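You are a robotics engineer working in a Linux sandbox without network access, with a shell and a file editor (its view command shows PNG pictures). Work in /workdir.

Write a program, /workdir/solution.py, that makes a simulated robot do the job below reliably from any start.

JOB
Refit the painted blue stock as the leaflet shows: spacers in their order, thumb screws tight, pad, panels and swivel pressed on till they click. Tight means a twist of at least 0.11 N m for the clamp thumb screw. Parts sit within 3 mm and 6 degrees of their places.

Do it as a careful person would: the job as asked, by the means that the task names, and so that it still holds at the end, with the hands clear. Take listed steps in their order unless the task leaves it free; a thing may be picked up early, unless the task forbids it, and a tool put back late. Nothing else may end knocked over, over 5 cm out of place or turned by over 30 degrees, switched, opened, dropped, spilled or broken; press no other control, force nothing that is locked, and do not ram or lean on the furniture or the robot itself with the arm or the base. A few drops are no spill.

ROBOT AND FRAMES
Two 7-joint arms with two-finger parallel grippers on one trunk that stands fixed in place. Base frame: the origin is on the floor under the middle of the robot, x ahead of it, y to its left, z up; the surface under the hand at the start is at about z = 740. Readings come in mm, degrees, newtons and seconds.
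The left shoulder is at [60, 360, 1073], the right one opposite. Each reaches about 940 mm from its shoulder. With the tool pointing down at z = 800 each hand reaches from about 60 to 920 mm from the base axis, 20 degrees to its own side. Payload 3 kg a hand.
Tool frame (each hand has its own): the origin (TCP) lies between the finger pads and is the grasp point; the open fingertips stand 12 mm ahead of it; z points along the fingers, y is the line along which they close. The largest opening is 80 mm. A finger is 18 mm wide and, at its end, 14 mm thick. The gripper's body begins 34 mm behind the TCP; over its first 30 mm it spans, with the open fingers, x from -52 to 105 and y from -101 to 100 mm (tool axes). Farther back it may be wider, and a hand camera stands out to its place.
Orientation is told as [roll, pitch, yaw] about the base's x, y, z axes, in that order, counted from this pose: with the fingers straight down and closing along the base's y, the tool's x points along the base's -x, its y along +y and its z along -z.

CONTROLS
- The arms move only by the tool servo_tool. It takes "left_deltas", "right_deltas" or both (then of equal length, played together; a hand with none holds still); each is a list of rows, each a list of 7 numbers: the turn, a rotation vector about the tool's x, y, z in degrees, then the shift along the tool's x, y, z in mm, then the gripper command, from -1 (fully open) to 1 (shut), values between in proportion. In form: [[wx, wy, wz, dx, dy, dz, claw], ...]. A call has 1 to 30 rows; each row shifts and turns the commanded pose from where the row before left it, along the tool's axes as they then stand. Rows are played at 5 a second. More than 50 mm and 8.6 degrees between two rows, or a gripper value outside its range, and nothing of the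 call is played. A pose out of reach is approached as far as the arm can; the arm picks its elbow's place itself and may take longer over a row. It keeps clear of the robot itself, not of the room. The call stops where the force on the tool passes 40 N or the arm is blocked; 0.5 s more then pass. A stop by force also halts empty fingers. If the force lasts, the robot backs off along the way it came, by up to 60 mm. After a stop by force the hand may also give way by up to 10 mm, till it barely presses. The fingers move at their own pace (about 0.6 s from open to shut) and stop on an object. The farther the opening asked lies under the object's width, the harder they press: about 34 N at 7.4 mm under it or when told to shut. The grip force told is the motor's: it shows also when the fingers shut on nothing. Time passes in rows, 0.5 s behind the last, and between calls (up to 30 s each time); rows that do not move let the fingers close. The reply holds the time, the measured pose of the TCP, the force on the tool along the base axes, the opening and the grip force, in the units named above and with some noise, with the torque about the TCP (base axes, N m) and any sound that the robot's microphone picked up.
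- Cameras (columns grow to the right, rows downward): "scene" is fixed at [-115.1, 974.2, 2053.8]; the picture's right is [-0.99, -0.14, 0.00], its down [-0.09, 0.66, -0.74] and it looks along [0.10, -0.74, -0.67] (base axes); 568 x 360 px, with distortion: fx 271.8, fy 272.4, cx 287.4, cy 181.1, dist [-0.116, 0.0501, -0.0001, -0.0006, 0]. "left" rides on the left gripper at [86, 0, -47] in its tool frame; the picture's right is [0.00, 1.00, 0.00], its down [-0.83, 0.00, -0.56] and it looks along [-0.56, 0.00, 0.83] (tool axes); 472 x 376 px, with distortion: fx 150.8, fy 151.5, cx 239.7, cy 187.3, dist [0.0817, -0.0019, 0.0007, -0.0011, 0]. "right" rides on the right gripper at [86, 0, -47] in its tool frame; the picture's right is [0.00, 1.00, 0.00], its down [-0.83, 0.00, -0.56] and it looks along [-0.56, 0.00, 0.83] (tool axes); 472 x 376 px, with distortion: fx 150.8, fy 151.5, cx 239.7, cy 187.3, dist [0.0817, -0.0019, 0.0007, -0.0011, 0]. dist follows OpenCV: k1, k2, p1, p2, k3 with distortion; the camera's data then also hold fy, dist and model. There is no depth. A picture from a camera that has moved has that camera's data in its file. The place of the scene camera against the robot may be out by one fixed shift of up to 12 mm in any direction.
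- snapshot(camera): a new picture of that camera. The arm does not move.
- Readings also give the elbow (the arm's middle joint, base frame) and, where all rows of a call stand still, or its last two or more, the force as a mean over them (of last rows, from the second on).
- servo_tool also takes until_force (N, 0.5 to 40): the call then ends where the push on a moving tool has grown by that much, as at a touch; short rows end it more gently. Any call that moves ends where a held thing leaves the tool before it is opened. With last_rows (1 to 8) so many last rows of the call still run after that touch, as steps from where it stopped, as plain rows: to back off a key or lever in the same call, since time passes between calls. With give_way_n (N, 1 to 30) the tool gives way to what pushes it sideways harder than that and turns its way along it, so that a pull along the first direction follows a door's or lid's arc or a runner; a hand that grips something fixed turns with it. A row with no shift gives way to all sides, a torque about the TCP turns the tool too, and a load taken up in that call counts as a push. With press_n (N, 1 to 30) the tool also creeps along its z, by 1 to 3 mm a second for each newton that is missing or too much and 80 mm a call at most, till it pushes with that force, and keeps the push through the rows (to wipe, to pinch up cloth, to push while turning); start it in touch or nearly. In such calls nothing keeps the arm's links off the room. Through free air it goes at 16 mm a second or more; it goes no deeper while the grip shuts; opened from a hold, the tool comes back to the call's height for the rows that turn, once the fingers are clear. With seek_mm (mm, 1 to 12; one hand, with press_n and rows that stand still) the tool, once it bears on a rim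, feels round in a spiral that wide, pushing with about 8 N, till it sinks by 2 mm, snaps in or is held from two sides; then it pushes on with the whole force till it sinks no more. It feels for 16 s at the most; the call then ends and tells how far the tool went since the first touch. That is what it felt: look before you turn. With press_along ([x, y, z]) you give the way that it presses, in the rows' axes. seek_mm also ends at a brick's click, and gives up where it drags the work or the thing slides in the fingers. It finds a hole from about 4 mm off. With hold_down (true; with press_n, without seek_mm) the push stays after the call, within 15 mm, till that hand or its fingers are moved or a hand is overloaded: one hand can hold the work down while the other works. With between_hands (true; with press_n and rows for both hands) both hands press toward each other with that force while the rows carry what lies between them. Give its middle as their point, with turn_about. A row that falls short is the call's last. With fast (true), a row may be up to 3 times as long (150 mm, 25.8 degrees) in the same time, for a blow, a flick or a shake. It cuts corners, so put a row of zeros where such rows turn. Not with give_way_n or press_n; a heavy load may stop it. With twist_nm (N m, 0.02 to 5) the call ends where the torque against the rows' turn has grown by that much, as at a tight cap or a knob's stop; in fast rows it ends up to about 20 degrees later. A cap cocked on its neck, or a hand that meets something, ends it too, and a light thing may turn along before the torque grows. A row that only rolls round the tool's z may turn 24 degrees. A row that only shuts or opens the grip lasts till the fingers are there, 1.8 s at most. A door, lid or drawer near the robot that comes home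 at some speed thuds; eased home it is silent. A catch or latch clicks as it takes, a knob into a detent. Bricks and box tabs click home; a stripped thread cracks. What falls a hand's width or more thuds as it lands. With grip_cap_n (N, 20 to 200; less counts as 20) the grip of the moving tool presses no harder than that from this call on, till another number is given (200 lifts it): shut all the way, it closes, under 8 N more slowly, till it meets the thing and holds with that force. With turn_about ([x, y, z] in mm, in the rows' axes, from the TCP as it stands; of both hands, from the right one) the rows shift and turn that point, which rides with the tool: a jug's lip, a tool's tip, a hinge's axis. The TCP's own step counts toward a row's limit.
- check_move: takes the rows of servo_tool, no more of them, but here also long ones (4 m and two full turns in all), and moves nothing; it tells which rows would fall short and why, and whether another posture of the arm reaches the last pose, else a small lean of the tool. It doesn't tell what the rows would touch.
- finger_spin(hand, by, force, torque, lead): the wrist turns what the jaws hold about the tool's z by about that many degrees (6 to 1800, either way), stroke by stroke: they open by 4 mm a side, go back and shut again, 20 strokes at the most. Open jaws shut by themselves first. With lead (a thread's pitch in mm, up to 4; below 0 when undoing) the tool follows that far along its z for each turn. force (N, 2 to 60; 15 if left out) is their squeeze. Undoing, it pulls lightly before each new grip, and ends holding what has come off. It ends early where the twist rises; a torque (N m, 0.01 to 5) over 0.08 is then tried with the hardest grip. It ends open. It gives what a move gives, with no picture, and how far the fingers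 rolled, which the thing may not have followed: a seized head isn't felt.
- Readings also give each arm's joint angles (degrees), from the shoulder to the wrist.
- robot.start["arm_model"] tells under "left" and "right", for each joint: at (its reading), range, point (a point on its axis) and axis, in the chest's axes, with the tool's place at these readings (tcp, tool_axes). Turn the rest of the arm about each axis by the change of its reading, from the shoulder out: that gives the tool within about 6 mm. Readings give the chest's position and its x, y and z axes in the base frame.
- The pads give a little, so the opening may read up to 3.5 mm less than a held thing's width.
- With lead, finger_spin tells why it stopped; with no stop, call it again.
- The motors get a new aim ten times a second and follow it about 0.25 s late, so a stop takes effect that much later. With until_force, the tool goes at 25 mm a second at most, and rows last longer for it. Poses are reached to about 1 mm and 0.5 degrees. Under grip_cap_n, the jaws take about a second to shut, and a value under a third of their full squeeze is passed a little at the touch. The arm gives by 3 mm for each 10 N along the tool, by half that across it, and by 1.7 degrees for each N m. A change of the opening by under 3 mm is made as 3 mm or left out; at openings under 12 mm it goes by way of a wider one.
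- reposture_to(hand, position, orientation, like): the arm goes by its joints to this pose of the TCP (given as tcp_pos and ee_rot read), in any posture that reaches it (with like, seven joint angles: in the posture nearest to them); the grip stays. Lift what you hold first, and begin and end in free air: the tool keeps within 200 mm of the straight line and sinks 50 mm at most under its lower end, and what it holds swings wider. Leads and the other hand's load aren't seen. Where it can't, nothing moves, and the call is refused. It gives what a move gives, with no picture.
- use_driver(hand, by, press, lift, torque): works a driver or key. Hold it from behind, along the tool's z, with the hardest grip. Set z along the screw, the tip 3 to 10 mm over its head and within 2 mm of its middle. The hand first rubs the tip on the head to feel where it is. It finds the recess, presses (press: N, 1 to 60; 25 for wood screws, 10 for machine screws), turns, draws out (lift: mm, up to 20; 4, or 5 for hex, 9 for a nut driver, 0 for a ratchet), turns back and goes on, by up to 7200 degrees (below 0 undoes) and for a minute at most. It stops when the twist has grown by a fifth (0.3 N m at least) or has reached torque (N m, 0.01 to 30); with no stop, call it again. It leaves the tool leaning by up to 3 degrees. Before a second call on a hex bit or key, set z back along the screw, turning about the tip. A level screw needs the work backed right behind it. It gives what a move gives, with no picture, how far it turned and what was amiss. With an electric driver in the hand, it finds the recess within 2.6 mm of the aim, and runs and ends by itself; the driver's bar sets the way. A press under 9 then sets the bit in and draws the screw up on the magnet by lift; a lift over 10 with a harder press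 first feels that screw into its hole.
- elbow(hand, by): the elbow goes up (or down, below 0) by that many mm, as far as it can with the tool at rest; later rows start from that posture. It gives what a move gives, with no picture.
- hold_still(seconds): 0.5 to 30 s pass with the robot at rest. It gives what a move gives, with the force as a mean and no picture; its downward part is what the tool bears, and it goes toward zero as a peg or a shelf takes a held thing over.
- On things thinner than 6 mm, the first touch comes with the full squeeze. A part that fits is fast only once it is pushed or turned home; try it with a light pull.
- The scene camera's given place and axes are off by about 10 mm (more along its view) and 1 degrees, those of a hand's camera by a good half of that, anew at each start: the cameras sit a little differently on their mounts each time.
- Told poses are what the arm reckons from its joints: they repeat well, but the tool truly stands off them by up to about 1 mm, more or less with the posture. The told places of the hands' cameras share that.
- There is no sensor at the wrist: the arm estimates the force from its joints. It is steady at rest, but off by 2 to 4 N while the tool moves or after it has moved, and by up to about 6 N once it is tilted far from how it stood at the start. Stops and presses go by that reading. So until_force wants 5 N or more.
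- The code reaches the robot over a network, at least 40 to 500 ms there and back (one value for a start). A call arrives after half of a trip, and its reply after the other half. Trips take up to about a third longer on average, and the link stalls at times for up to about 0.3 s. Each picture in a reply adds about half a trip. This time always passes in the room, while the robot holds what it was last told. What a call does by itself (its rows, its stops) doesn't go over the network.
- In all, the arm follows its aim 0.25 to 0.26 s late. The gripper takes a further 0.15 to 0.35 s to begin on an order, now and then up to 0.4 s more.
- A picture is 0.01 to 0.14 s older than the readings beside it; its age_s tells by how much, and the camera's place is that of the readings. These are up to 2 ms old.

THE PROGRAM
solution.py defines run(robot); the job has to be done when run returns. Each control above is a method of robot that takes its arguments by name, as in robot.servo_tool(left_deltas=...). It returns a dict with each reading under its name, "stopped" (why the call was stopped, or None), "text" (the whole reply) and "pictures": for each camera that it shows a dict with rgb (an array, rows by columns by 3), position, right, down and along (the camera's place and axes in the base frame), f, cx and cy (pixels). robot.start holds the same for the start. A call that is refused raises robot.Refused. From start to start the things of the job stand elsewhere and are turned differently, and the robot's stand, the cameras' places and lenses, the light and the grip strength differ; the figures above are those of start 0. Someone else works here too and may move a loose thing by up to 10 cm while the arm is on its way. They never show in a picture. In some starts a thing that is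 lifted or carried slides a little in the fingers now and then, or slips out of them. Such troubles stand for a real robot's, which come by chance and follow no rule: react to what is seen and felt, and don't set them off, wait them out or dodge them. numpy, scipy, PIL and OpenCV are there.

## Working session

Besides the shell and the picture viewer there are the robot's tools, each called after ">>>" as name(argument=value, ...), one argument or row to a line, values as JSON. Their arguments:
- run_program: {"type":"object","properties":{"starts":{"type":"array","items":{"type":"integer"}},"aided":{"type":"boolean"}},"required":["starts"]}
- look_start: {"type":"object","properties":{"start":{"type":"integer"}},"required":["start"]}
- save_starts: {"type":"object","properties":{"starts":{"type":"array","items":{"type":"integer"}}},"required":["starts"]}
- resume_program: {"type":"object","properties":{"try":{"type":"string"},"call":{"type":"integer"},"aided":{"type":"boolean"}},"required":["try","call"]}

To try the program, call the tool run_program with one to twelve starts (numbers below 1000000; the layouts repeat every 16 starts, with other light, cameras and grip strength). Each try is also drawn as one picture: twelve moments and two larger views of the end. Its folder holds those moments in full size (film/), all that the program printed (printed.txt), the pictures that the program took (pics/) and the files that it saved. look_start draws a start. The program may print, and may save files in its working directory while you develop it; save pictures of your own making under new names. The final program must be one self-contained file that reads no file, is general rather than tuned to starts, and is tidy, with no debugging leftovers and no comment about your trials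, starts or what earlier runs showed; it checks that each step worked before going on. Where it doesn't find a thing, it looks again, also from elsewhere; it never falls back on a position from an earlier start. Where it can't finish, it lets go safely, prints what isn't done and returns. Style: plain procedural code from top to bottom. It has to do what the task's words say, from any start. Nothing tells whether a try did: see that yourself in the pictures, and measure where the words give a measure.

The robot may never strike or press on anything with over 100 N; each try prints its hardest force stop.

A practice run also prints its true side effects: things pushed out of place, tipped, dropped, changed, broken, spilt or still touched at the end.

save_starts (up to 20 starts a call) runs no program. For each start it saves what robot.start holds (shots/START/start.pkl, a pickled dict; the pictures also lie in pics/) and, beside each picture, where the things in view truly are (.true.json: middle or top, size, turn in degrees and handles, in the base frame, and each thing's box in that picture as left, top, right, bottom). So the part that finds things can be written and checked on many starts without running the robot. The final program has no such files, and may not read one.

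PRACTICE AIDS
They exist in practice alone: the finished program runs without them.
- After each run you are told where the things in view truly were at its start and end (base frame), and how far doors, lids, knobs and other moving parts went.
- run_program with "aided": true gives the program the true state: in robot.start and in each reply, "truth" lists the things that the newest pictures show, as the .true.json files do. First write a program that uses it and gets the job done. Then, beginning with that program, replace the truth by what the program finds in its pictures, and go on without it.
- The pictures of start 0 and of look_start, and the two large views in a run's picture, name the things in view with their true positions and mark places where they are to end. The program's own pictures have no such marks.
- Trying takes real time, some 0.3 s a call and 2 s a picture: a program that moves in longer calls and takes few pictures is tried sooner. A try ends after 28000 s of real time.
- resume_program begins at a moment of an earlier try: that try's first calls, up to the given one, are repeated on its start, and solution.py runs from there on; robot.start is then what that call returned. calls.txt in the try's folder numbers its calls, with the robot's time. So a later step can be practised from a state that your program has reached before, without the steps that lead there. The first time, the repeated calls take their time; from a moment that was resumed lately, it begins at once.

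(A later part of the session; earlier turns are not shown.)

```bash
cd /workdir && cat runs/092_start220/printed.txt | head -20; ls runs/092_start220 runs/092_start220/pics | head -30; ls runs/092_start220/pics | wc -l; wc -l src/*; grep -n "^def " src/* | awk -F'def ' '{print $1 $2}' | cut -c1-110
```

```text
trying again: the second thumb screw has been moved
trying again: the second thumb screw is not where it was
trying again: the second thumb screw is not where it was
trying again: the second thumb screw is not where it was
trying again: the second thumb screw is not where it was
trying again: the second thumb screw is not where it was
trying again: the second thumb screw is not where it was
trying again: the second thumb screw is not where it was
trying again: the second thumb screw is not where it was
trying again: the second thumb screw is not where it was
not done: second thumb screw, rubber panel, carbon panel, swivel
runs/092_start220:
calls.txt
film
film.png
pics
printed.txt
solution.py

runs/092_start220/pics:
000_left.json
000_left.png
000_right.json
000_right.png
000_scene.json
000_scene.png
008_right.json
008_right.png
013_right.json
013_right.png
018_right.json
018_right.png
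022_right.json
022_right.png
027_right.json
027_right.png
031_right.json
031_right.png
036_right.json
036_right.png
043_left.json
506
   72 src/a_head.py
  157 src/b_motion.py
  178 src/c_vision.py
  169 src/d_shapes.py
  283 src/e_scene.py
  526 src/f_plan.py
  221 src/g_look.py
  202 src/h_handle.py
  247 src/i_seat.py
  147 src/j_run.py
 2202 total
src/a_head.py:29:vec(*values):
src/a_head.py:33:unit(v):
src/a_head.py:37:turn(vector):
src/a_head.py:42:angle_of(R):
src/a_head.py:46:heading(v):
src/a_head.py:50:upright(yaw=0.0, roll=0.0, pitch=0.0):
src/a_head.py:55:lean_and_yaw(R):
src/a_head.py:63:at(pose, points):
src/a_head.py:67:chain(a, b):
src/a_head.py:71:inverse(pose):
src/b_motion.py:8:call(name, **arguments):
src/b_motion.py:13:listen(reply):
src/b_motion.py:21:tool(hand):
src/b_motion.py:27:force(hand):
src/b_motion.py:31:opening(hand):
src/b_motion.py:35:other(hand):
src/b_motion.py:39:take_pose_as_aim(hand):
src/b_motion.py:43:row(hand, spin=(0, 0, 0), shift=(0, 0, 0)):
src/b_motion.py:47:rows_between(hand, start, end, step, spin=8.0):
src/b_motion.py:54:move(hand, p, R=None, jaws=None, step=45.0, guard=None, rest=0, via=()):
src/b_motion.py:84:shift(hand, by, **options):
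src/b_motion.py:88:settle(hand, p, R=None, **options):
src/b_motion.py:100:feel(hand, by, limit=5.0, step=1.5):
src/b_motion.py:109:press(hand, way, newtons, **options):
src/b_motion.py:117:shift_both(left, right, step=3.0):
src/b_motion.py:128:both_places():
src/b_motion.py:132:both_forces():
src/b_motion.py:136:settle_both(goals, across):
src/b_motion.py:146:grip(hand, jaws):
src/b_motion.py:152:check_grip(hand):
src/c_vision.py:5:view_of(picture, camera, **more):
src/c_vision.py:13:snap(hand):
src/c_vision.py:18:eye(view, change=0.0):
src/c_vision.py:24:pixels(view, local):
src/c_vision.py:35:project(view, points):
src/c_vision.py:39:sample(image, uv, outside=0.0):
src/c_vision.py:44:tint(view, shape):
src/c_vision.py:53:along_edges(view, corners, seen_from, spacing=3.0):
src/c_vision.py:65:hull_of(view, piece, seen_from):
src/c_vision.py:73:paint(view, mask, pieces, pose):
src/c_vision.py:82:covered(view, things=()):
src/c_vision.py:96:contour(view, shape, pose, hidden):
src/c_vision.py:120:find_edges(image, uv, normal, reach):
src/c_vision.py:136:nudged(pose, change):
src/c_vision.py:140:fit(shape, pose, views, masks, play, reaches=(6, 4, 2.5, 1.5, 1.5), mount_play=0.0):
src/d_shapes.py:8:box(x, y, z):
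src/d_shapes.py:12:skin(x, y, z, spacing):
src/d_shapes.py:19:slab(length, width, radius, layers):
src/d_shapes.py:27:rod(start, end, radius):
src/d_shapes.py:35:prism(corners, low, high):
src/d_shapes.py:39:shape_of(pieces, tint, contrast=0.15, unseen=(), **more):
src/d_shapes.py:64:plate(width, layers, tint, contrast, colour, seat, home):
src/d_shapes.py:71:thumb_screw(y):
src/d_shapes.py:160:finger_pieces(jaws):
src/d_shapes.py:167:hand_points(*openings):
src/e_scene.py:15:bench(p, R=np.eye(3)):
src/e_scene.py:20:on_bench(points):
src/e_scene.py:24:seat(name):
src/e_scene.py:28:home(name):
src/e_scene.py:33:grid(height, cell):
src/e_scene.py:39:from_the_edge(p):
src/e_scene.py:45:floor_under(p):
src/e_scene.py:49:likeness(view, colour):
src/e_scene.py:64:laid_out(view, colour, plane, mask):
src/e_scene.py:71:match(image, pieces, turns, cell):
src/e_scene.py:87:spot_stock(views):
src/e_scene.py:100:board_colour(views):
src/e_scene.py:109:spot_leaflet(views):
src/e_scene.py:122:on_stock(name, pose):
src/e_scene.py:132:has_fallen(name, pose):
src/e_scene.py:137:looks(name, pose):
src/e_scene.py:141:standing(*left_out):
src/e_scene.py:147:racks_before(view, p):
src/e_scene.py:153:masks_for(name, pose, views):
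src/e_scene.py:159:usual_tilts(name):
src/e_scene.py:168:open_ground(name, plane, on_top):
src/e_scene.py:180:candidates(name, views, fallen, on_top):
src/e_scene.py:207:agreement(shape, pose, views, masks):
src/e_scene.py:220:post_share(pose, views, masks):
src/e_scene.py:229:supported(name, pose, heights):
src/e_scene.py:238:best_fit(name, guesses, views):
src/e_scene.py:263:hole_darkness(pose, views):
src/e_scene.py:275:recognise(name, views):
src/f_plan.py:15:enter(heights, piece):
src/f_plan.py:22:height_map(*left_out):
src/f_plan.py:31:widened(heights, margin):
src/f_plan.py:36:margin_maps(*left_out):
src/f_plan.py:42:under(heights, pose, points):
src/f_plan.py:49:clearance(heights, pose, points):
src/f_plan.py:54:from_shoulder(hand, pose):
src/f_plan.py:58:wrist_angle(hand, pose, yaw):
src/f_plan.py:63:unwrapped_yaw(hand, pose, near=np.mean(WRIST_RANGE)):
src/f_plan.py:68:wrist_bend(hand, pose):
src/f_plan.py:78:strain(hand, pose):
src/f_plan.py:92:awkwardness(maps, hand, pose, points):
src/f_plan.py:102:route(hand, start, yaw, end):
src/f_plan.py:112:present_yaw(hand):
src/f_plan.py:116:free_height(hand, poses, jaws):
src/f_plan.py:131:raised(pose, height):
src/f_plan.py:135:reachable(hand, poses, spare=0.0):
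src/f_plan.py:146:travel(hand, p, R, jaws=None):
src/f_plan.py:165:lower(hand, p, R, jaws=None):
src/f_plan.py:174:twist(hand):
src/f_plan.py:179:get_up(hand):
src/f_plan.py:196:park(hand):
src/f_plan.py:212:take_over(hand):
src/f_plan.py:221:hand_for(name):
src/f_plan.py:230:twins(name, pose):
src/f_plan.py:235:grasps(name):
src/f_plan.py:266:rescue_grasps(name):
src/f_plan.py:281:ranked(maps, hand, pose, choices):
src/f_plan.py:291:deliveries(maps, hand, name, grip_pose, points):
src/f_plan.py:301:final_grasps(maps, hand, name):
src/f_plan.py:308:direct_grasp(hand, name):
src/f_plan.py:316:free_floor(heights, name):
src/f_plan.py:324:zones_to_keep(name):
src/f_plan.py:329:parkings(hand, name, choices, away):
src/f_plan.py:353:relocation(hand, name, away):
src/f_plan.py:363:swept(grasp):
src/f_plan.py:369:meeting(poses):
src/f_plan.py:385:offers(giver, name, wanted):
src/f_plan.py:408:rescue(giver, name):
src/f_plan.py:427:on_its_lugs(name, pose):
src/f_plan.py:435:cramped(maps, name, pose):
src/f_plan.py:439:cheapest_stroke(hand, plans):
src/f_plan.py:447:levelling_stroke(hand, name):
src/f_plan.py:460:free_run(heights, name, way):
src/f_plan.py:477:pushing_stroke(hand, name, last_resort=False):
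src/f_plan.py:508:pushers(maps, hand, body, way, most):
src/g_look.py:17:camera_pose(hand, place, R):
src/g_look.py:23:look(hand, pose):
src/g_look.py:32:close_views(hand, centre):
src/g_look.py:51:place_bench(stock):
src/g_look.py:57:find_stock():
src/g_look.py:71:calibrate(hand):
src/g_look.py:93:loose():
src/g_look.py:97:shows(view, name):
src/g_look.py:106:forget_missing(views, names):
src/g_look.py:120:survey():
src/g_look.py:140:refit_stock(views):
src/g_look.py:156:look_at_seat(hand, name):
src/g_look.py:162:measure(name, views):
src/g_look.py:188:locate(hand, name):
src/g_look.py:208:look_in_hand(hand):
src/h_handle.py:5:approach(hand, name, p, R, jaws):
src/h_handle.py:19:pick(hand, name, grasp):
src/h_handle.py:32:holding_pose(hand, pose):
src/h_handle.py:37:let_go(hand, spread=12.0, aside=0 * Z):
src/h_handle.py:47:touch_down(hand, pose):
src/h_handle.py:59:rearrange(hand, name, away=0.0):
src/h_handle.py:74:nudge(hand, name, stroke):
src/h_handle.py:88:push_clear(hand, name):
src/h_handle.py:99:set_aside(name, away=0.0):
src/h_handle.py:107:carry(hand, name, grasp, place):
src/h_handle.py:118:pass_on(giver, grasp, place):
src/h_handle.py:142:clear_zones(name):
src/h_handle.py:153:make_room(hand, name):
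src/h_handle.py:170:fetch(hand, name):
src/h_handle.py:184:withdraw():
src/i_seat.py:11:on_the_stock(x, y, z):
src/i_seat.py:15:likeliest_spot(tried):
src/i_seat.py:26:hop(hand, mouth, way, depth, limit):
src/i_seat.py:45:level(hand, pose):
src/i_seat.py:58:slide_in(hand, mouth, way, depth, back):
src/i_seat.py:67:bring_pad(hand, name):
src/i_seat.py:85:pinch(pad):
src/i_seat.py:99:creep_both(way, limit, count, together):
src/i_seat.py:109:pinch_on(name, mouth):
src/i_seat.py:136:drop_in(hand, name):
src/i_seat.py:159:click_home(hand, way, forces):
src/i_seat.py:168:easy_turn(hand, p):
src/i_seat.py:173:reach_behind(hand, point, way):
src/i_seat.py:179:back_out(hand, way):
src/i_seat.py:184:push_plate(hand, name):
src/i_seat.py:201:push_cheek_rest(hand, name):
src/i_seat.py:218:square_up(hand, name):
src/i_seat.py:225:press_on_top(hand, name):
src/i_seat.py:235:tighten(hand, name):
src/j_run.py:9:recover(name):
src/j_run.py:32:bring(hand, name):
src/j_run.py:44:drive_home(hand, name):
src/j_run.py:54:is_home(hand, name):
src/j_run.py:64:refit(name):
src/j_run.py:89:prepare():
src/j_run.py:97:secure_screws():
src/j_run.py:112:stand_clear():
src/j_run.py:118:persist(job, *names, tries=10):
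src/j_run.py:132:run(robot):
```

View /workdir/runs/092_start220/film.png

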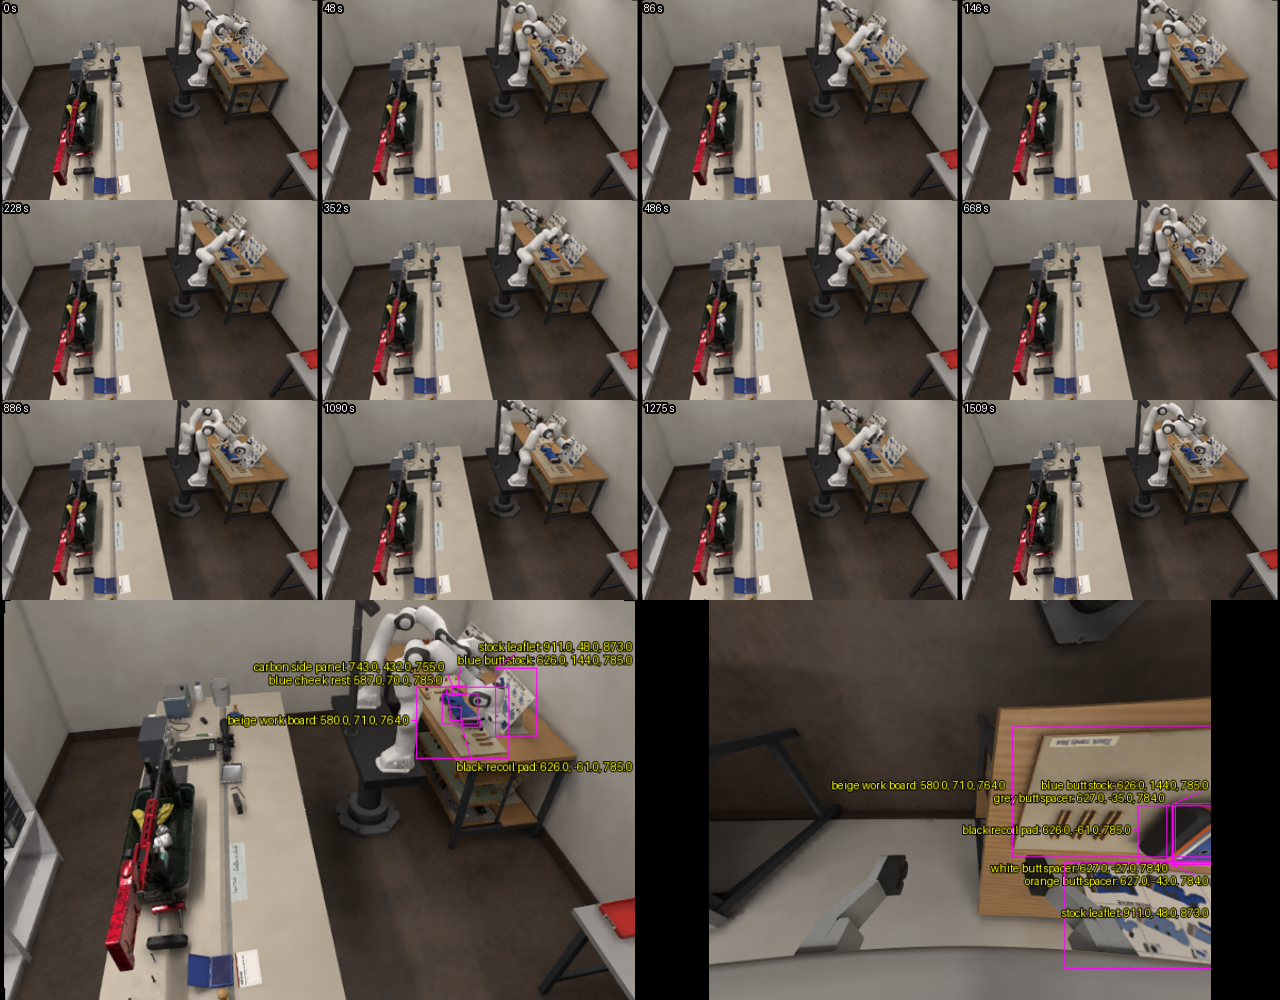

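```bash
cd /workdir && cat src/e_scene.py
```

```text
# ---------------------------------------------------------------- finding things in pictures

CORNER, EXTENT = vec(-330, -660), vec(780, 1280)
TABLE_FRONT, TABLE_END = -240.0, -578.0
LABEL = (-170.0, -350.0)
GOOD = 0.2
PLAY = {"screw": vec(6, 6, 5, 15, 15, 15), "panel": vec(6, 6, 5, 15, 15, 15), "cheek": vec(6, 6, 3, 1.5, 4, 8),
        "swivel": vec(6, 6, 3, 1.5, 4, 8), "plate": vec(6, 6, 3, 0.3, 4, 8),
        "on the rods": vec(0.2, 6, 0.2, 0.1, 0.1, 0.3), "flat": vec(6, 6, 1, 0.2, 0.2, 8),
        "rolling": vec(6, 6, 4, 10, 10, 15)}


def bench(p, R=np.eye(3)):
    """Pose in the base frame of a pose in the bench frame."""
    return chain(S["bench"], (np.asarray(p, float), R))


def on_bench(points):
    return at(inverse(S["bench"]), points)


def seat(name):
    return chain(S["stock"], (vec(*PARTS[name]["seat"]), np.eye(3)))


def home(name):
    """The pose of a part in its rack or holder."""
    return bench(vec(*PARTS[name]["home"]), turn(90 * Z * (name == "swivel")))


def grid(height, cell):
    """Points of a level grid over the bench; its rows run along y."""
    rows, columns = np.indices((EXTENT[::-1] / cell).astype(int))
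    return np.dstack([CORNER[0] + cell * columns, CORNER[1] + cell * rows, np.full(rows.shape, height)])


def from_the_edge(p):
    """How far a point lies inside the board's edges."""
    place = on_bench(p)
    return min(*(place - WORK_BOARD.min(0))[:2], *(WORK_BOARD.max(0) - place)[:2])


def floor_under(p):
    return BOARD if from_the_edge(p) > 0 else TABLE


def likeness(view, colour):
    """How much each pixel looks like this colour, from 0 to 1."""
    if colour not in view["maps"]:
        red, green, blue = np.moveaxis(view["rgb"] / S["white"][view["camera"]], -1, 0)
        warmth = (red - blue) / (red + blue + 0.1)
        ramps = {"blue": [(-warmth - 0.15) / 0.15],
                 "dark": [(0.9 - red) / 0.2, (0.01 - warmth) / 0.06, (warmth + 0.4) / 0.1],
                 "grey": [(0.0 - warmth) / 0.06, (warmth + 0.4) / 0.1, (1.3 - red) / 0.2],
                 "white": [(blue - 0.9) / 0.2, (0.01 - warmth) / 0.04, (warmth + 0.3) / 0.1],
                 "paper": [(0.11 - warmth) / 0.08],
                 "orange": [((red - green) / (red + green + 0.1) - 0.17) / 0.08]}[colour]
        view["maps"][colour] = np.prod(np.clip(ramps, 0, 1), axis=0).astype(np.float32)
    return view["maps"][colour]


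def laid_out(view, colour, plane, mask):
    """A colour's likeness on the points of a plane, and where the picture shows them."""
    uv = project(view, plane)
    seen = sample(mask, uv, 1) == 0
    return sample(likeness(view, colour), uv) * seen, seen


def match(image, pieces, turns, cell):
    """For each cell, the best agreement of the image with the pieces' footprint, and the index of its turn."""
    size = int((np.linalg.norm(np.vstack(pieces), axis=1).max() + 16) / cell)
    scores = []
    for R in turns:
        inside = np.zeros((2 * size + 1, 2 * size + 1), np.uint8)
        for piece in pieces:
            hull = cv2.convexHull(((piece @ R.T)[:, :2] / cell + size).astype(np.float32))
            cv2.fillConvexPoly(inside, np.round(hull * 8).astype(np.int32), 1, shift=3)
        distance = cv2.distanceTransform(1 - inside, cv2.DIST_L2, 3) * cell
        ring = (distance > 6) & (distance < 15)
        kernel = (inside / inside.sum() - 0.8 * ring / ring.sum()).astype(np.float32)
        scores.append(cv2.filter2D(image.astype(np.float32), -1, kernel, borderType=cv2.BORDER_CONSTANT))
    return np.max(scores, 0), np.argmax(scores, 0)


def spot_stock(views):
    """Rough pose of the stock from pictures of the whole table, and how well it matched."""
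    plane = grid(TOP - 8, 4.0) + 560 * X
    turns = [turn(yaw * Z) for yaw in range(-30, 31, 5)]
    best = (None, 0.0)
    for view in views:
        score, which = match(laid_out(view, "blue", plane, covered(view))[0], STOCK["pieces"][:-2], turns, 4.0)
        cell = np.unravel_index(score.argmax(), score.shape)
        if score[cell] > best[1]:
            best = (vec(*plane[cell][:2], AXIS), turns[which[cell]]), score[cell]
    return best


def board_colour(views):
    strip = at(S["bench"], box(np.arange(-195, -85, 5), np.arange(-490, 350, 5), (BOARD,)))
    colours = []
    for view in views:
        uv = project(view, strip)
        colours.append(sample(view["rgb"], uv)[0][sample(covered(view), uv, 1)[0] == 0])
    return np.median(np.vstack(colours), axis=0)


def spot_leaflet(views):
    """Pose of the middle of the leaning leaflet's foot, and how well it matched."""
    plane = grid(TABLE, 4.0)
    paper, seen = np.sum([laid_out(view, "paper", at(S["bench"], plane), covered(view, standing()))
                          for view in views], axis=0)
    turns = [turn(yaw * Z) for yaw in np.arange(-27, 27.1, 1.5)]
    foot = box((-4, 20), (-210, 210), (0,))
    score, which = match(paper / np.maximum(seen, 1) * (plane[..., 0] > 116), [foot], turns, 4.0)
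    score *= (plane[..., 0] < 280) & (abs(plane[..., 1] + 50) < 220)
    cell = np.unravel_index(score.argmax(), score.shape)
    return bench(vec(plane[cell][0] - 12, plane[cell][1], 0), turns[which[cell]]), score[cell]


def on_stock(name, pose):
    """Whether a part in this pose is on its way into its seat, or in it."""
    (x, y, z), R = chain(inverse(seat(name)), pose)
    if PARTS[name]["kind"] == "plate":
        return abs(x) < 6 and -36 < y < 4 and abs(z) < 4
    if PARTS[name]["kind"] == "cheek":
        return -42 < x < 6 and abs(y) < 5 and abs(z) < 13 and R[0, 0] > 0.9
    return math.hypot(x, y) < 4 and -4 < z < 9 and R[2, 2] > 0.9


def has_fallen(name, pose):
    """Whether a part in this pose lies on its face or its back, where no grip suits its seat."""
    return pose[1][2, 2] < {"screw": -0.6, "plate": 0.75}.get(PARTS[name]["kind"], 0.6)


def looks(name, pose):
    return FALLEN[name] if has_fallen(name, pose) else PARTS[name]


def standing(*left_out):
    """The stock, its pegs and all parts that lie somewhere, as (shape, pose) pairs."""
    parts = [(PARTS[name], pose) for name, pose in S["poses"].items() if name not in left_out]
    return [(STOCK, S["stock"]), (dict(pieces=PEGS), S["bench"]), *parts]


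def racks_before(view, p):
    """The racks that stand between the camera and a point, as a (shape, pose) pair."""
    low, high = sorted(on_bench([eye(view)[0], p])[:, 1])
    return dict(pieces=[rack for rack in RACKS if low + 8 < rack[:, 1].mean() < high - 8]), S["bench"]


def masks_for(name, pose, views):
    """What hides a part or could be taken for it. The stock does neither to a part that sits on its top."""
    things = standing(name)[int(pose[0][2] > TOP - 4):]
    return [covered(view, things + [racks_before(view, pose[0])] * (name in S["upset"])) for view in views]


def usual_tilts(name):
    kind = PARTS[name]["kind"]
    if kind == "screw":
        return [turn(yaw * Z) @ turn(80 * Y) for yaw in range(0, 360, 40)]
    tilts = {"cheek": [(0, 0, 0), (0, 0, 180)],
             "panel": [(0, 0, 0), (20, 0, 0), (-20, 0, 0), (0, 20, 0), (0, -20, 0)]}.get(kind, [(0, 0, 0)])
    return [turn(vec(*tilt)) for tilt in tilts]


def open_ground(name, plane, on_top):
    """The points of a grid at which to look for a part: over the stock, or else on the free bench."""
    x, y = plane[..., 0], plane[..., 1]
    if on_top:
        return (abs(x) < 80) & (abs(y + 25) < 200)
    leaflet = at(inverse(S["leaflet"]), at(S["bench"], plane))
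    bare = (x > TABLE_FRONT) & (y > TABLE_END) & (y < 480) & ((y < 415) | (x < 50)) & (x < 260)
    bare &= (leaflet[..., 0] < 0) | (abs(leaflet[..., 1]) > 215)
    off_paper = (x < WORK_BOARD[:, 0].max()) & ((x > LABEL[0]) | (y > LABEL[1]))
    return bare & off_paper if PARTS[name]["colour"] in ("white", "grey") else bare


def candidates(name, views, fallen, on_top):
    """The poses to try at each place where a part's footprint matches a picture laid onto the bench."""
    shape = FALLEN[name] if fallen else PARTS[name]
    tilts = shape["tilts"] if fallen else usual_tilts(name)
    rise = shape["height"] if fallen else 19 if shape["kind"] in ("cheek", "plate") else 12
    footprint = shape["pieces"][0] @ tilts[0].T if fallen else shape["pieces"][0]
    turns = [turn(yaw * Z) for yaw in ((0,) if name in SCREWS else range(-84, 90, 12))]
    plane, found = grid(TOP + 10 if on_top else BOARD + min(rise + 4, 13), 3.0), []
    ground = open_ground(name, plane, on_top)
    for view in views:
        camera = on_bench(eye(view)[0])
        steep = np.linalg.norm(plane - camera, axis=2) < 1.5 * (camera[2] - plane[..., 2]) + 30
        image = laid_out(view, shape["colour"], at(S["bench"], plane), covered(view, standing(name)[on_top:]))[0]
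        score, which = match(image * ground, [footprint], turns, 3.0)
        peaks = (score > 0.3) & (score == cv2.dilate(score, np.ones((11, 11), np.uint8)))
        for cell in map(tuple, np.argwhere(peaks & steep)):
            ray = plane[cell] - camera
            height = (TOP if on_top else floor_under(at(S["bench"], plane[cell]))) + rise
            found.append((score[cell], bench(camera + ray * (height - camera[2]) / ray[2], turns[which[cell]])))
    poses = []
    for _, pose in sorted(found, key=lambda entry: -entry[0]):
        if all(np.linalg.norm(pose[0] - known[0]) > 18 for known in poses):
            poses.append(pose)
    lifts = [max(0, -(shape["points"] @ tilt[2]).min() - rise) * (shape["kind"] == "plate") for tilt in tilts]
    return [[(p + lift * Z, R @ tilt) for tilt, lift in zip(tilts, lifts)] for p, R in poses[:4]]


def agreement(shape, pose, views, masks):
    """Share of the silhouette that has the part's colour, less what spills over round it; None if it is hidden."""
    inside, around = [], []
    for view, hidden in zip(views, masks):
        body, whole, unlit = (paint(view, np.zeros_like(hidden), pieces, pose) for pieces in
                              ([shape.get("lit", shape["pieces"][0])], shape["pieces"], shape.get("unlit", [])))
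        ring = cv2.dilate(whole, np.ones((9, 9), np.uint8)) > cv2.dilate(whole, np.ones((5, 5), np.uint8))
        inside.append(likeness(view, shape["colour"])[(hidden == 0) & (body > unlit)])
        around.append(likeness(view, shape["colour"])[(hidden == 0) & (ring | (unlit > 0))])
    inside, around = np.concatenate(inside), np.concatenate(around)
    return inside.mean() - 0.7 * around.mean() if min(len(inside), len(around)) > 30 else None


def post_share(pose, views, masks):
    """How much the places of the cheek rest's posts look like steel. Its body looks much the same either way round."""
    body, *posts = PARTS["cheek rest"]["pieces"]
    seen = np.concatenate([likeness(view, "grey")[paint(view, np.zeros_like(hidden), posts, pose)
                                                  > paint(view, hidden.copy(), [body], pose)]
                           for view, hidden in zip(views, masks)])
    return seen.mean() if len(seen) > 30 else 0.5


def supported(name, pose, heights):
    """Whether a part could rest in this pose: neither sunk into the bench nor hanging in the air."""
    points = at(pose, PARTS[name]["points"])
    sunk = max(floor_under(p) - p[2] for p in points[np.argsort(points[:, 2])[:8]])
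    askew = PARTS[name]["kind"] == "panel" and -0.97 < pose[1][2, 2] < 0
    allowed = 4 if has_fallen(name, pose) else 6
    return on_stock(name, pose) or (sunk < allowed and not askew and clearance(heights, pose, PARTS[name]["hull"]) < 5)


def best_fit(name, guesses, views):
    """Fits a part from each guess. Returns the best pose and its score."""
    def remoteness(view):
        return np.linalg.norm(eye(view)[0] - place) + 1000.0 * sample(covered(view), project(view, [place]), 1)[0, 0]

    def scored(guess, reaches):
        pose, support = fit(shape, guess, near, masks, play, reaches)
        odds = (1 if supported(name, pose, heights) else 0.5) * (0.75 if pose[1][2, 2] < -0.9 else 1)
        if shape is PARTS["cheek rest"]:
            odds *= min(1.0, 0.3 + 1.2 * post_share(pose, near, masks))
        return pose, odds * support * (agreement(shape, pose, near, masks) or 0)

    shape, place, heights = looks(name, guesses[0]), guesses[0][0], widened(height_map(name), 4)
    near = sorted(views, key=remoteness)[:3]
    near = near[:2] + [view for view in near[2:] if remoteness(view) < 300]
    masks = masks_for(name, guesses[0], near)
    on_rods = name in SPACERS and on_stock(name, guesses[0])
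    play = PLAY["on the rods" if on_rods else shape.get("play", shape["kind"])]
    if "core" in shape:
        core = dict(shape, pieces=shape["core"])
        guesses = [fit(core, guess, near, masks, play, (14, 10, 6))[0] for guess in guesses]
    rough = sorted((scored(guess, (7, 5, 4, 2.5)) for guess in guesses), key=lambda result: -result[1])
    return max((scored(pose, (3, 2, 1.5)) for pose, _ in rough[:3]), key=lambda result: result[1])


def hole_darkness(pose, views):
    """How dark the spots are at which the pad has its holes in this pose; a middling value where they are hidden."""
    found = []
    for view, x in itertools.product(views, (-37.5, 37.5)):
        spots = at(pose, [(x + aside, 12.6, 0) for aside in (0, -1.5, 1.5, -9, 9)])
        uv, hidden = project(view, spots), masks_for("recoil pad", pose, [view])[0]
        if unit(eye(view)[0] - spots[0]) @ pose[1][:, 1] > 0.2 and not sample(hidden, uv, 1).any():
            brightness = sample(view["rgb"], uv)[0].mean(1)
            found.append(1 - brightness[:3].min() / brightness[3:].min())
    return max(found, default=0.2)


def recognise(name, views):
    """A part's best pose in these pictures, and its score. After a mishap it may lie any way, even on the stock."""
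    ways = (False, True) if name in S["upset"] else (False,)
    levels = ways if PARTS[name]["kind"] in ("screw", "panel", "swivel") else (False,)
    places = [guesses for fallen, on_top in itertools.product(ways, levels)
              for guesses in candidates(name, views, fallen, on_top)]
    places += [[home(name)]] if "home" in PARTS[name] else []
    fits = [best_fit(name, guesses, views) for guesses in places]
    return max(fits, key=lambda result: result[1], default=(None, 0.0))
```

```bash
cd /workdir && cat src/g_look.py src/j_run.py
```

```text
# ---------------------------------------------------------------- looking

STOCK_SIGHTS = ((0, 0, 0, 210), (60, 0, 0, 210), (0, 0, -25, 200), (0, -25, 0, 170), (-60, 0, 15, 190),
                (-120, 0, 0, 210), (-180, 0, -45, 210))
STATIONS = {"left": ((-130, 80, 15), (20, 130, 0), (20, 330, 0), (-130, 310, 15)),
            "right": ((-130, -140, 15), (20, -300, 0), (-130, -400, 15))}
STATION_SHIFTS = ((0, 0, 0), (-30, 60, -35), (25, -60, -35))
CLOSE_PLACES = ((-15, 55, 125), (-70, 0, 125), (-15, -55, 125))
CLOSE_TURNS = ((0, 0), (0, -12), (50, 0), (-50, 0), (95, 0), (-95, 0))
FAR_TURNS = ((50, -15), (-50, -15), (95, -15), (-95, -15), (-135, -10), (-170, 0))
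SLIDES = (-14, 14, -28, 28)
BIG_FIRST = ("cheek rest", "recoil pad", *SPACERS, "carbon panel", "rubber panel", *SCREWS, "swivel")


def camera_pose(hand, place, R):
    """Tool pose with the camera at this place, or as much higher as is safe."""
    pose = (place - R @ CAMERA, R)
    return raised(pose, free_height(hand, [pose], 80))


def look(hand, pose):
    """A list with the picture from this tool pose; it is empty where the arm does not reach."""
    if strain(hand, pose) == math.inf or not reachable(hand, [pose]):
        return []
    travel(hand, *pose, 80)
    shift(hand, 0.0, rest=1)
    return [snap(hand)]


def close_views(hand, centre):
    """Pictures of a point from three sides, with the hand turned the way that lets it come nearest."""
    def cost(poses):
        return sum(min(strain(hand, pose), 60) + (pose[0][2] - centre[2]) / 4 for pose in poses)

    def round_it(yaw, pitch):
        return [camera_pose(hand, centre + turn(yaw * Z) @ place, upright(yaw, 0, pitch)) for place in CLOSE_PLACES]

    for turns in (CLOSE_TURNS, CLOSE_TURNS + FAR_TURNS):
        poses = min((round_it(SIDE[hand] * yaw, pitch) for yaw, pitch in turns), key=cost)
        if sum(strain(hand, pose) < math.inf for pose in poses) > 1:
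            break
    nearest_first = sorted((poses, poses[::-1]), key=lambda order: np.linalg.norm(order[0][0] - tool(hand)[0]))[0]
    views = [view for pose in nearest_first for view in look(hand, pose)]
    if len(views) < 2:
        raise Trouble("the %s hand cannot get a close look" % hand)
    return views


def place_bench(stock):
    S["stock"] = stock
    S["bench"] = stock[0] * vec(1, 1, 0), turn(heading(stock[1][:, 0]) * Z)
    S["leaflet"], S["leaflet score"] = bench(vec(125, -50, 0)), 0.3


def find_stock():
    start = S["robot"].start["pictures"]
    views = [view_of(start[hand], hand, tool=tool(hand), jaws=opening(hand)) for hand in HANDS if hand in start]
    for hand, y in (("left", 150), ("right", -150), ("left", 350), ("right", -350), (None, None)):
        pose, score = spot_stock(views)
        if score > 0.5:
            return place_bench(pose)
        if hand:
            move(other(hand), vec(450, -500 * SIDE[hand], 1100), upright())
            move(hand, vec(520, y, 1100), upright(), rest=1)
            views = [snap(hand)]
    raise Trouble("the stock is nowhere to be seen")


def calibrate(hand):
    """Finds how the hand's camera sits on its mount, and the stock with it, from all round the stock."""
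    take_over(hand)
    for attempt in range(3):
        target = at(S["stock"], vec(0, -52 + (40 - 15 * attempt) * SIDE[hand], 19))
        views = []
        for yaw, roll, pitch, far in STOCK_SIGHTS:
            turns = [upright(SIDE[hand] * yaw, SIDE[hand] * roll, share * pitch) for share in (1, 0.7)]
            poses = [camera_pose(hand, target - far * R @ SIGHT, R) for R in turns]
            views += look(hand, poses[0] if strain(hand, poses[0]) < math.inf else poses[1])
        S["white"][hand], masks, fits = board_colour(views), [covered(view) for view in views], []
        for depth in (0, 12, -12, 24):
            S["mount"][hand] = vec(0, 0, depth, 0, 0, 0)
            rough = spot_stock(views[:1])[0] or S["stock"]
            found = fit(STOCK, rough, views, masks, vec(5, 5, 2, 0.5, 0.5, 2), (10, 8, 6, 4, 2.5, 1.5, 1.5, 1.5), 5.0)
            fits.append((*found, S["mount"][hand]))
        pose, support, S["mount"][hand] = max(fits, key=lambda result: result[1])
        if support > 0.6:
            return place_bench(pose)
    raise Trouble("the %s camera could not be checked against the stock" % hand)


def loose():
    return [name for name in BIG_FIRST if name in S["poses"] and name not in S["done"]]


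def shows(view, name):
    """Whether a picture shows most of a part's place from well above."""
    pose = S["poses"][name]
    sight = eye(view)[0] - pose[0]
    uv = project(view, at(pose, PARTS[name]["pieces"][0]))
    steep = np.linalg.norm(sight) < 1.5 * sight[2]
    return steep and np.mean(sample(masks_for(name, pose, [view])[0], uv, 1) == 0) > 0.6


def forget_missing(views, names):
    """Forgets the places of parts that these pictures show to be gone. Returns whether there were any."""
    gone = []
    for name in names:
        pose, near = S["poses"][name], [view for view in views if shows(view, name)]
        if near and name != "swivel" and not on_stock(name, pose):
            share = agreement(looks(name, pose), pose, near, masks_for(name, pose, near))
            if share is not None and share < 0.08:
                gone.append(name)
    for name in gone:
        del S["poses"][name]
    return bool(gone)


def survey():
    """Looks over the whole bench for the leaflet and for the parts that are not where they were."""
    views, aside = [], STATION_SHIFTS[S["surveys"] % len(STATION_SHIFTS)]
    S["surveys"] += 1
    S["stale"] = False
    for hand in sorted(HANDS, key=lambda hand: abs(tool(hand)[0][1])):
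        take_over(hand)
        for x, y, pitch in STATIONS[hand]:
            views += look(hand, camera_pose(hand, bench(vec(x, y, 985) + aside)[0], upright(0, 0, pitch)))
    leaflet, score = spot_leaflet(views)
    if score > S["leaflet score"]:
        S["leaflet"], S["leaflet score"] = leaflet, score
    forget_missing(views, loose())
    for name in BIG_FIRST:
        if name not in S["poses"]:
            pose, score = recognise(name, views)
            if score > GOOD / 2:
                S["poses"][name] = pose


def refit_stock(views):
    """Updates the stock's pose; the parts on it ride along. Beyond its play between the pegs, the board has slid."""
    masks = [covered(view, standing()[1:]) for view in views]
    pose, support = fit(STOCK, S["stock"], views, masks, vec(3, 3, 1, 0.3, 0.3, 2), (7, 5, 3, 2, 1.5, 1.5))
    if support < 0.5:
        raise Trouble("the stock is not where it was")
    slide = (pose[0] - S["bench"][0]) * vec(1, 1, 0)
    slide *= np.linalg.norm(slide) > 7
    for name, (p, R) in S["poses"].items():
        if on_stock(name, (p, R)):
            S["poses"][name] = chain(pose, chain(inverse(S["stock"]), (p, R)))
        elif floor_under(p) == BOARD:
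            S["poses"][name] = p + slide, R
    S["stock"], S["bench"] = pose, (S["bench"][0] + slide, S["bench"][1])


def look_at_seat(hand, name):
    views = close_views(hand, at(S["stock"], vec(0, np.clip(PARTS[name]["seat"][1], -150, 60), 25)))
    refit_stock(views)
    return views


def measure(name, views):
    """Refines a part's pose from close pictures. Returns whether it was there."""
    known, kind = S["poses"][name], PARTS[name]["kind"]
    guesses, free = [known], not on_stock(name, known)
    if free and kind == "plate":
        guesses += [(at(known, slide * X), known[1]) for slide in SLIDES]
    elif free and kind != "swivel" and not has_fallen(name, known):
        level = turn((heading(known[1][:, 0]) if kind != "screw" else 0) * Z)
        slides = (0, *SLIDES) if kind == "cheek" else (0,)
        guesses += [(known[0] + slide * level[:, 1], level @ tilt) for tilt in usual_tilts(name) for slide in slides]
    pose, score = best_fit(name, guesses, views)
    if name in S["upset"] or (score < 2 * GOOD and len(guesses) > 1 and kind != "plate"):
        pose, score = max((pose, score), recognise(name, views), key=lambda result: result[1])
    if score < GOOD:
        del S["poses"][name]
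        return False
    if name == "recoil pad" and name in S["upset"] and free:
        facing = max((pose, (pose[0], pose[1] @ turn(180 * Z))), key=lambda either: hole_darkness(either, views))
        pose = best_fit(name, [facing], views)[0]
    if kind == "screw" and abs(pose[1][2, 2]) < 0.9:
        across = unit(np.cross(pose[1][:, 2], Z))
        pose = pose[0], np.c_[np.cross(across, pose[1][:, 2]), across, pose[1][:, 2]]
    S["poses"][name] = pose
    return True


def locate(hand, name):
    """Measures a part from close by, following it where it lies a little way off."""
    for _ in range(3):
        expected = S["poses"][name][0]
        try:
            views = close_views(hand, expected)
        except Trouble:
            del S["poses"][name]
            raise
        if not measure(name, views):
            pose, score = recognise(name, views)
            if score < GOOD / 2:
                break
            S["poses"][name] = pose
        elif np.linalg.norm(S["poses"][name][0] - expected) < 25:
            return
    S["poses"].pop(name, None)
    raise Trouble("the %s is not where it was" % name)


def look_in_hand(hand):
    """Refines the pose of the held part between the fingers, where it may have slid."""
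    check_grip(hand)
    name, held = S["held"][hand][:2]
    if PARTS[name]["kind"] == "plate":
        return
    view = snap(hand)
    view.update(told=chain(inverse(view["tool"]), view["told"]), tool=(np.zeros(3), np.eye(3)))
    roll = 5 if PARTS[name]["kind"] == "panel" else 0.7
    fits = [fit(PARTS[name], (held[0] + slide * Z, held[1]), [view], [covered(view)], vec(0.6, 0.5, 2.5, roll, 2.5, 1),
                (4, 2.5, 1.5, 1.5)) for slide in (0, 3.5, 7)]
    pose, support = max(fits, key=lambda result: result[1] - 0.01 * np.linalg.norm(result[0][0] - held[0]))
    if support > 0.35:
        S["held"][hand][1] = pose


# ---------------------------------------------------------------- the job

ORDER = (*SPACERS, "recoil pad", "cheek rest", *SCREWS, "rubber panel", "carbon panel", "swivel")
SLIDING = (*SPACERS, "cheek rest")


def recover(name):
    """Looks how a part lies after a mishap, and sets it upright if it has fallen over.

    The blue cheek rest does not stand out against the blue stock: unless it is seen elsewhere, it is where it was felt.
    """
    felt = S["poses"][name]
    if name == "cheek rest" and on_stock(name, felt):
        hand = hand_for(name)
        take_over(hand)
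        if not measure(name, look_at_seat(hand, name)) or on_stock(name, S["poses"][name]):
            S["poses"][name] = felt
            return S["upset"].remove(name)
    for _ in range(6):
        hand = hand_for(name)
        take_over(hand)
        locate(hand, name)
        if not has_fallen(name, S["poses"][name]):
            return S["upset"].remove(name)
        if not (push_clear(hand, name) or rearrange(hand, name) or make_room(hand, name)):
            break
    raise Trouble("the %s cannot be set upright" % name)


def bring(hand, name):
    if name == "recoil pad":
        return bring_pad(hand, name)
    fetch(hand, name)
    if name in SPACERS:
        slide_in(hand, on_the_stock(ROD_MIDDLE, ROD_TIPS - 4, 0), S["stock"][1][:, 1], 22, 0.5)
    elif name == "cheek rest":
        slide_in(hand, on_the_stock(COMB - 63.3, PARTS[name]["seat"][1], 0), S["stock"][1][:, 0], 35, 4.0)
    else:
        drop_in(hand, name)


def drive_home(hand, name):
    """Pushes, presses or turns a part home. Returns False if one that is to latch or come tight has not."""
    if name in SCREWS:
        return tighten(hand, name)
    push = {"plate": push_plate, "cheek": push_cheek_rest}.get(PARTS[name]["kind"], press_on_top)
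    if name in SLIDING or not S["latched"]:
        push(hand, name)
    return name in SLIDING or S["latched"]


def is_home(hand, name):
    """Looks whether a part sits in its seat; the cheek rest counts where it was felt."""
    felt = S["poses"][name]
    views = look_at_seat(hand, name)
    S["poses"][name] = felt if name == "cheek rest" else seat(name)
    if name != "cheek rest" and not measure(name, views):
        raise Trouble("the %s is not in its seat" % name)
    return np.abs(at(inverse(seat(name)), S["poses"][name][0])).max() < (2.5 if name in SLIDING else 4)


def refit(name):
    """Tries to bring one part home. Returns whether it is."""
    surveyed = S["stale"] or name not in S["poses"]
    if surveyed:
        survey()
    if name not in S["poses"]:
        raise Trouble("the %s is nowhere to be seen" % name)
    for part in loose():
        if part in S["upset"]:
            recover(part)
    begun = on_stock(name, S["poses"][name])
    if not begun and PARTS[name]["kind"] in ("plate", "cheek"):
        clear_zones(name)
    hand = hand_for(name)
    take_over(hand)
    views = look_at_seat(hand, name)
    if not surveyed and forget_missing(views, loose()):
        raise Trouble("a part has been moved")
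    if not begun:
        S["latched"] = False
        bring(hand, name)
    fast = drive_home(hand, name)
    return is_home(hand, name) and fast


def prepare():
    find_stock()
    for hand in HANDS[::-1]:
        calibrate(hand)
    S["poses"] = {name: home(name) for name in PARTS if "home" in PARTS[name]}
    return True


def secure_screws():
    """Takes thumb screws off the very edge of the board, from which the least jolt would roll them."""
    if S["stale"]:
        survey()
    for name in sorted((name for name in SCREWS if name in S["poses"]), key=lambda name: S["poses"][name][0][0]):
        if S["poses"][name][0][2] > BOARD + 7 and from_the_edge(S["poses"][name][0]) < 12:
            hand = hand_for(name)
            take_over(hand)
            locate(hand, name)
            plan = relocation(hand, name, 0.0)
            if plan:
                carry(hand, name, *plan)
    return True


def stand_clear():
    park("right")
    travel("left", bench(vec(10, -30, 1000))[0], upright(), 80)
    return True


def persist(job, *names, tries=10):
    """Runs a step until it reports success, clearing up after each mishap. Returns whether it did."""
    for _ in range(tries):
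        try:
            if job(*names):
                return True
        except Exception as trouble:
            print("trying again:", trouble)
            withdraw()
            S["upset"].update(names)
            S["stale"] = "slipped" not in str(trouble)
    return False


def run(robot):
    S.update(robot=robot, reply=robot.start, command={}, aim={}, jaws={}, mount={}, white={}, held={}, poses={},
             done=set(), upset=set(), stuck=set(), failures=[], surveys=0, stale=True)
    for hand in HANDS:
        S["jaws"][hand], S["mount"][hand], S["white"][hand] = 80, np.zeros(6), vec(136, 125, 110)
        take_pose_as_aim(hand)
    if persist(prepare, tries=3):
        persist(secure_screws, tries=3)
        for name in ORDER:
            S["latched"] = False
            if not persist(refit, name):
                break
            S["done"].add(name)
        persist(stand_clear, tries=2)
    left = [name for name in ORDER if name not in S["done"]]
    print("not done: " + ", ".join(left) if left else "done")
```

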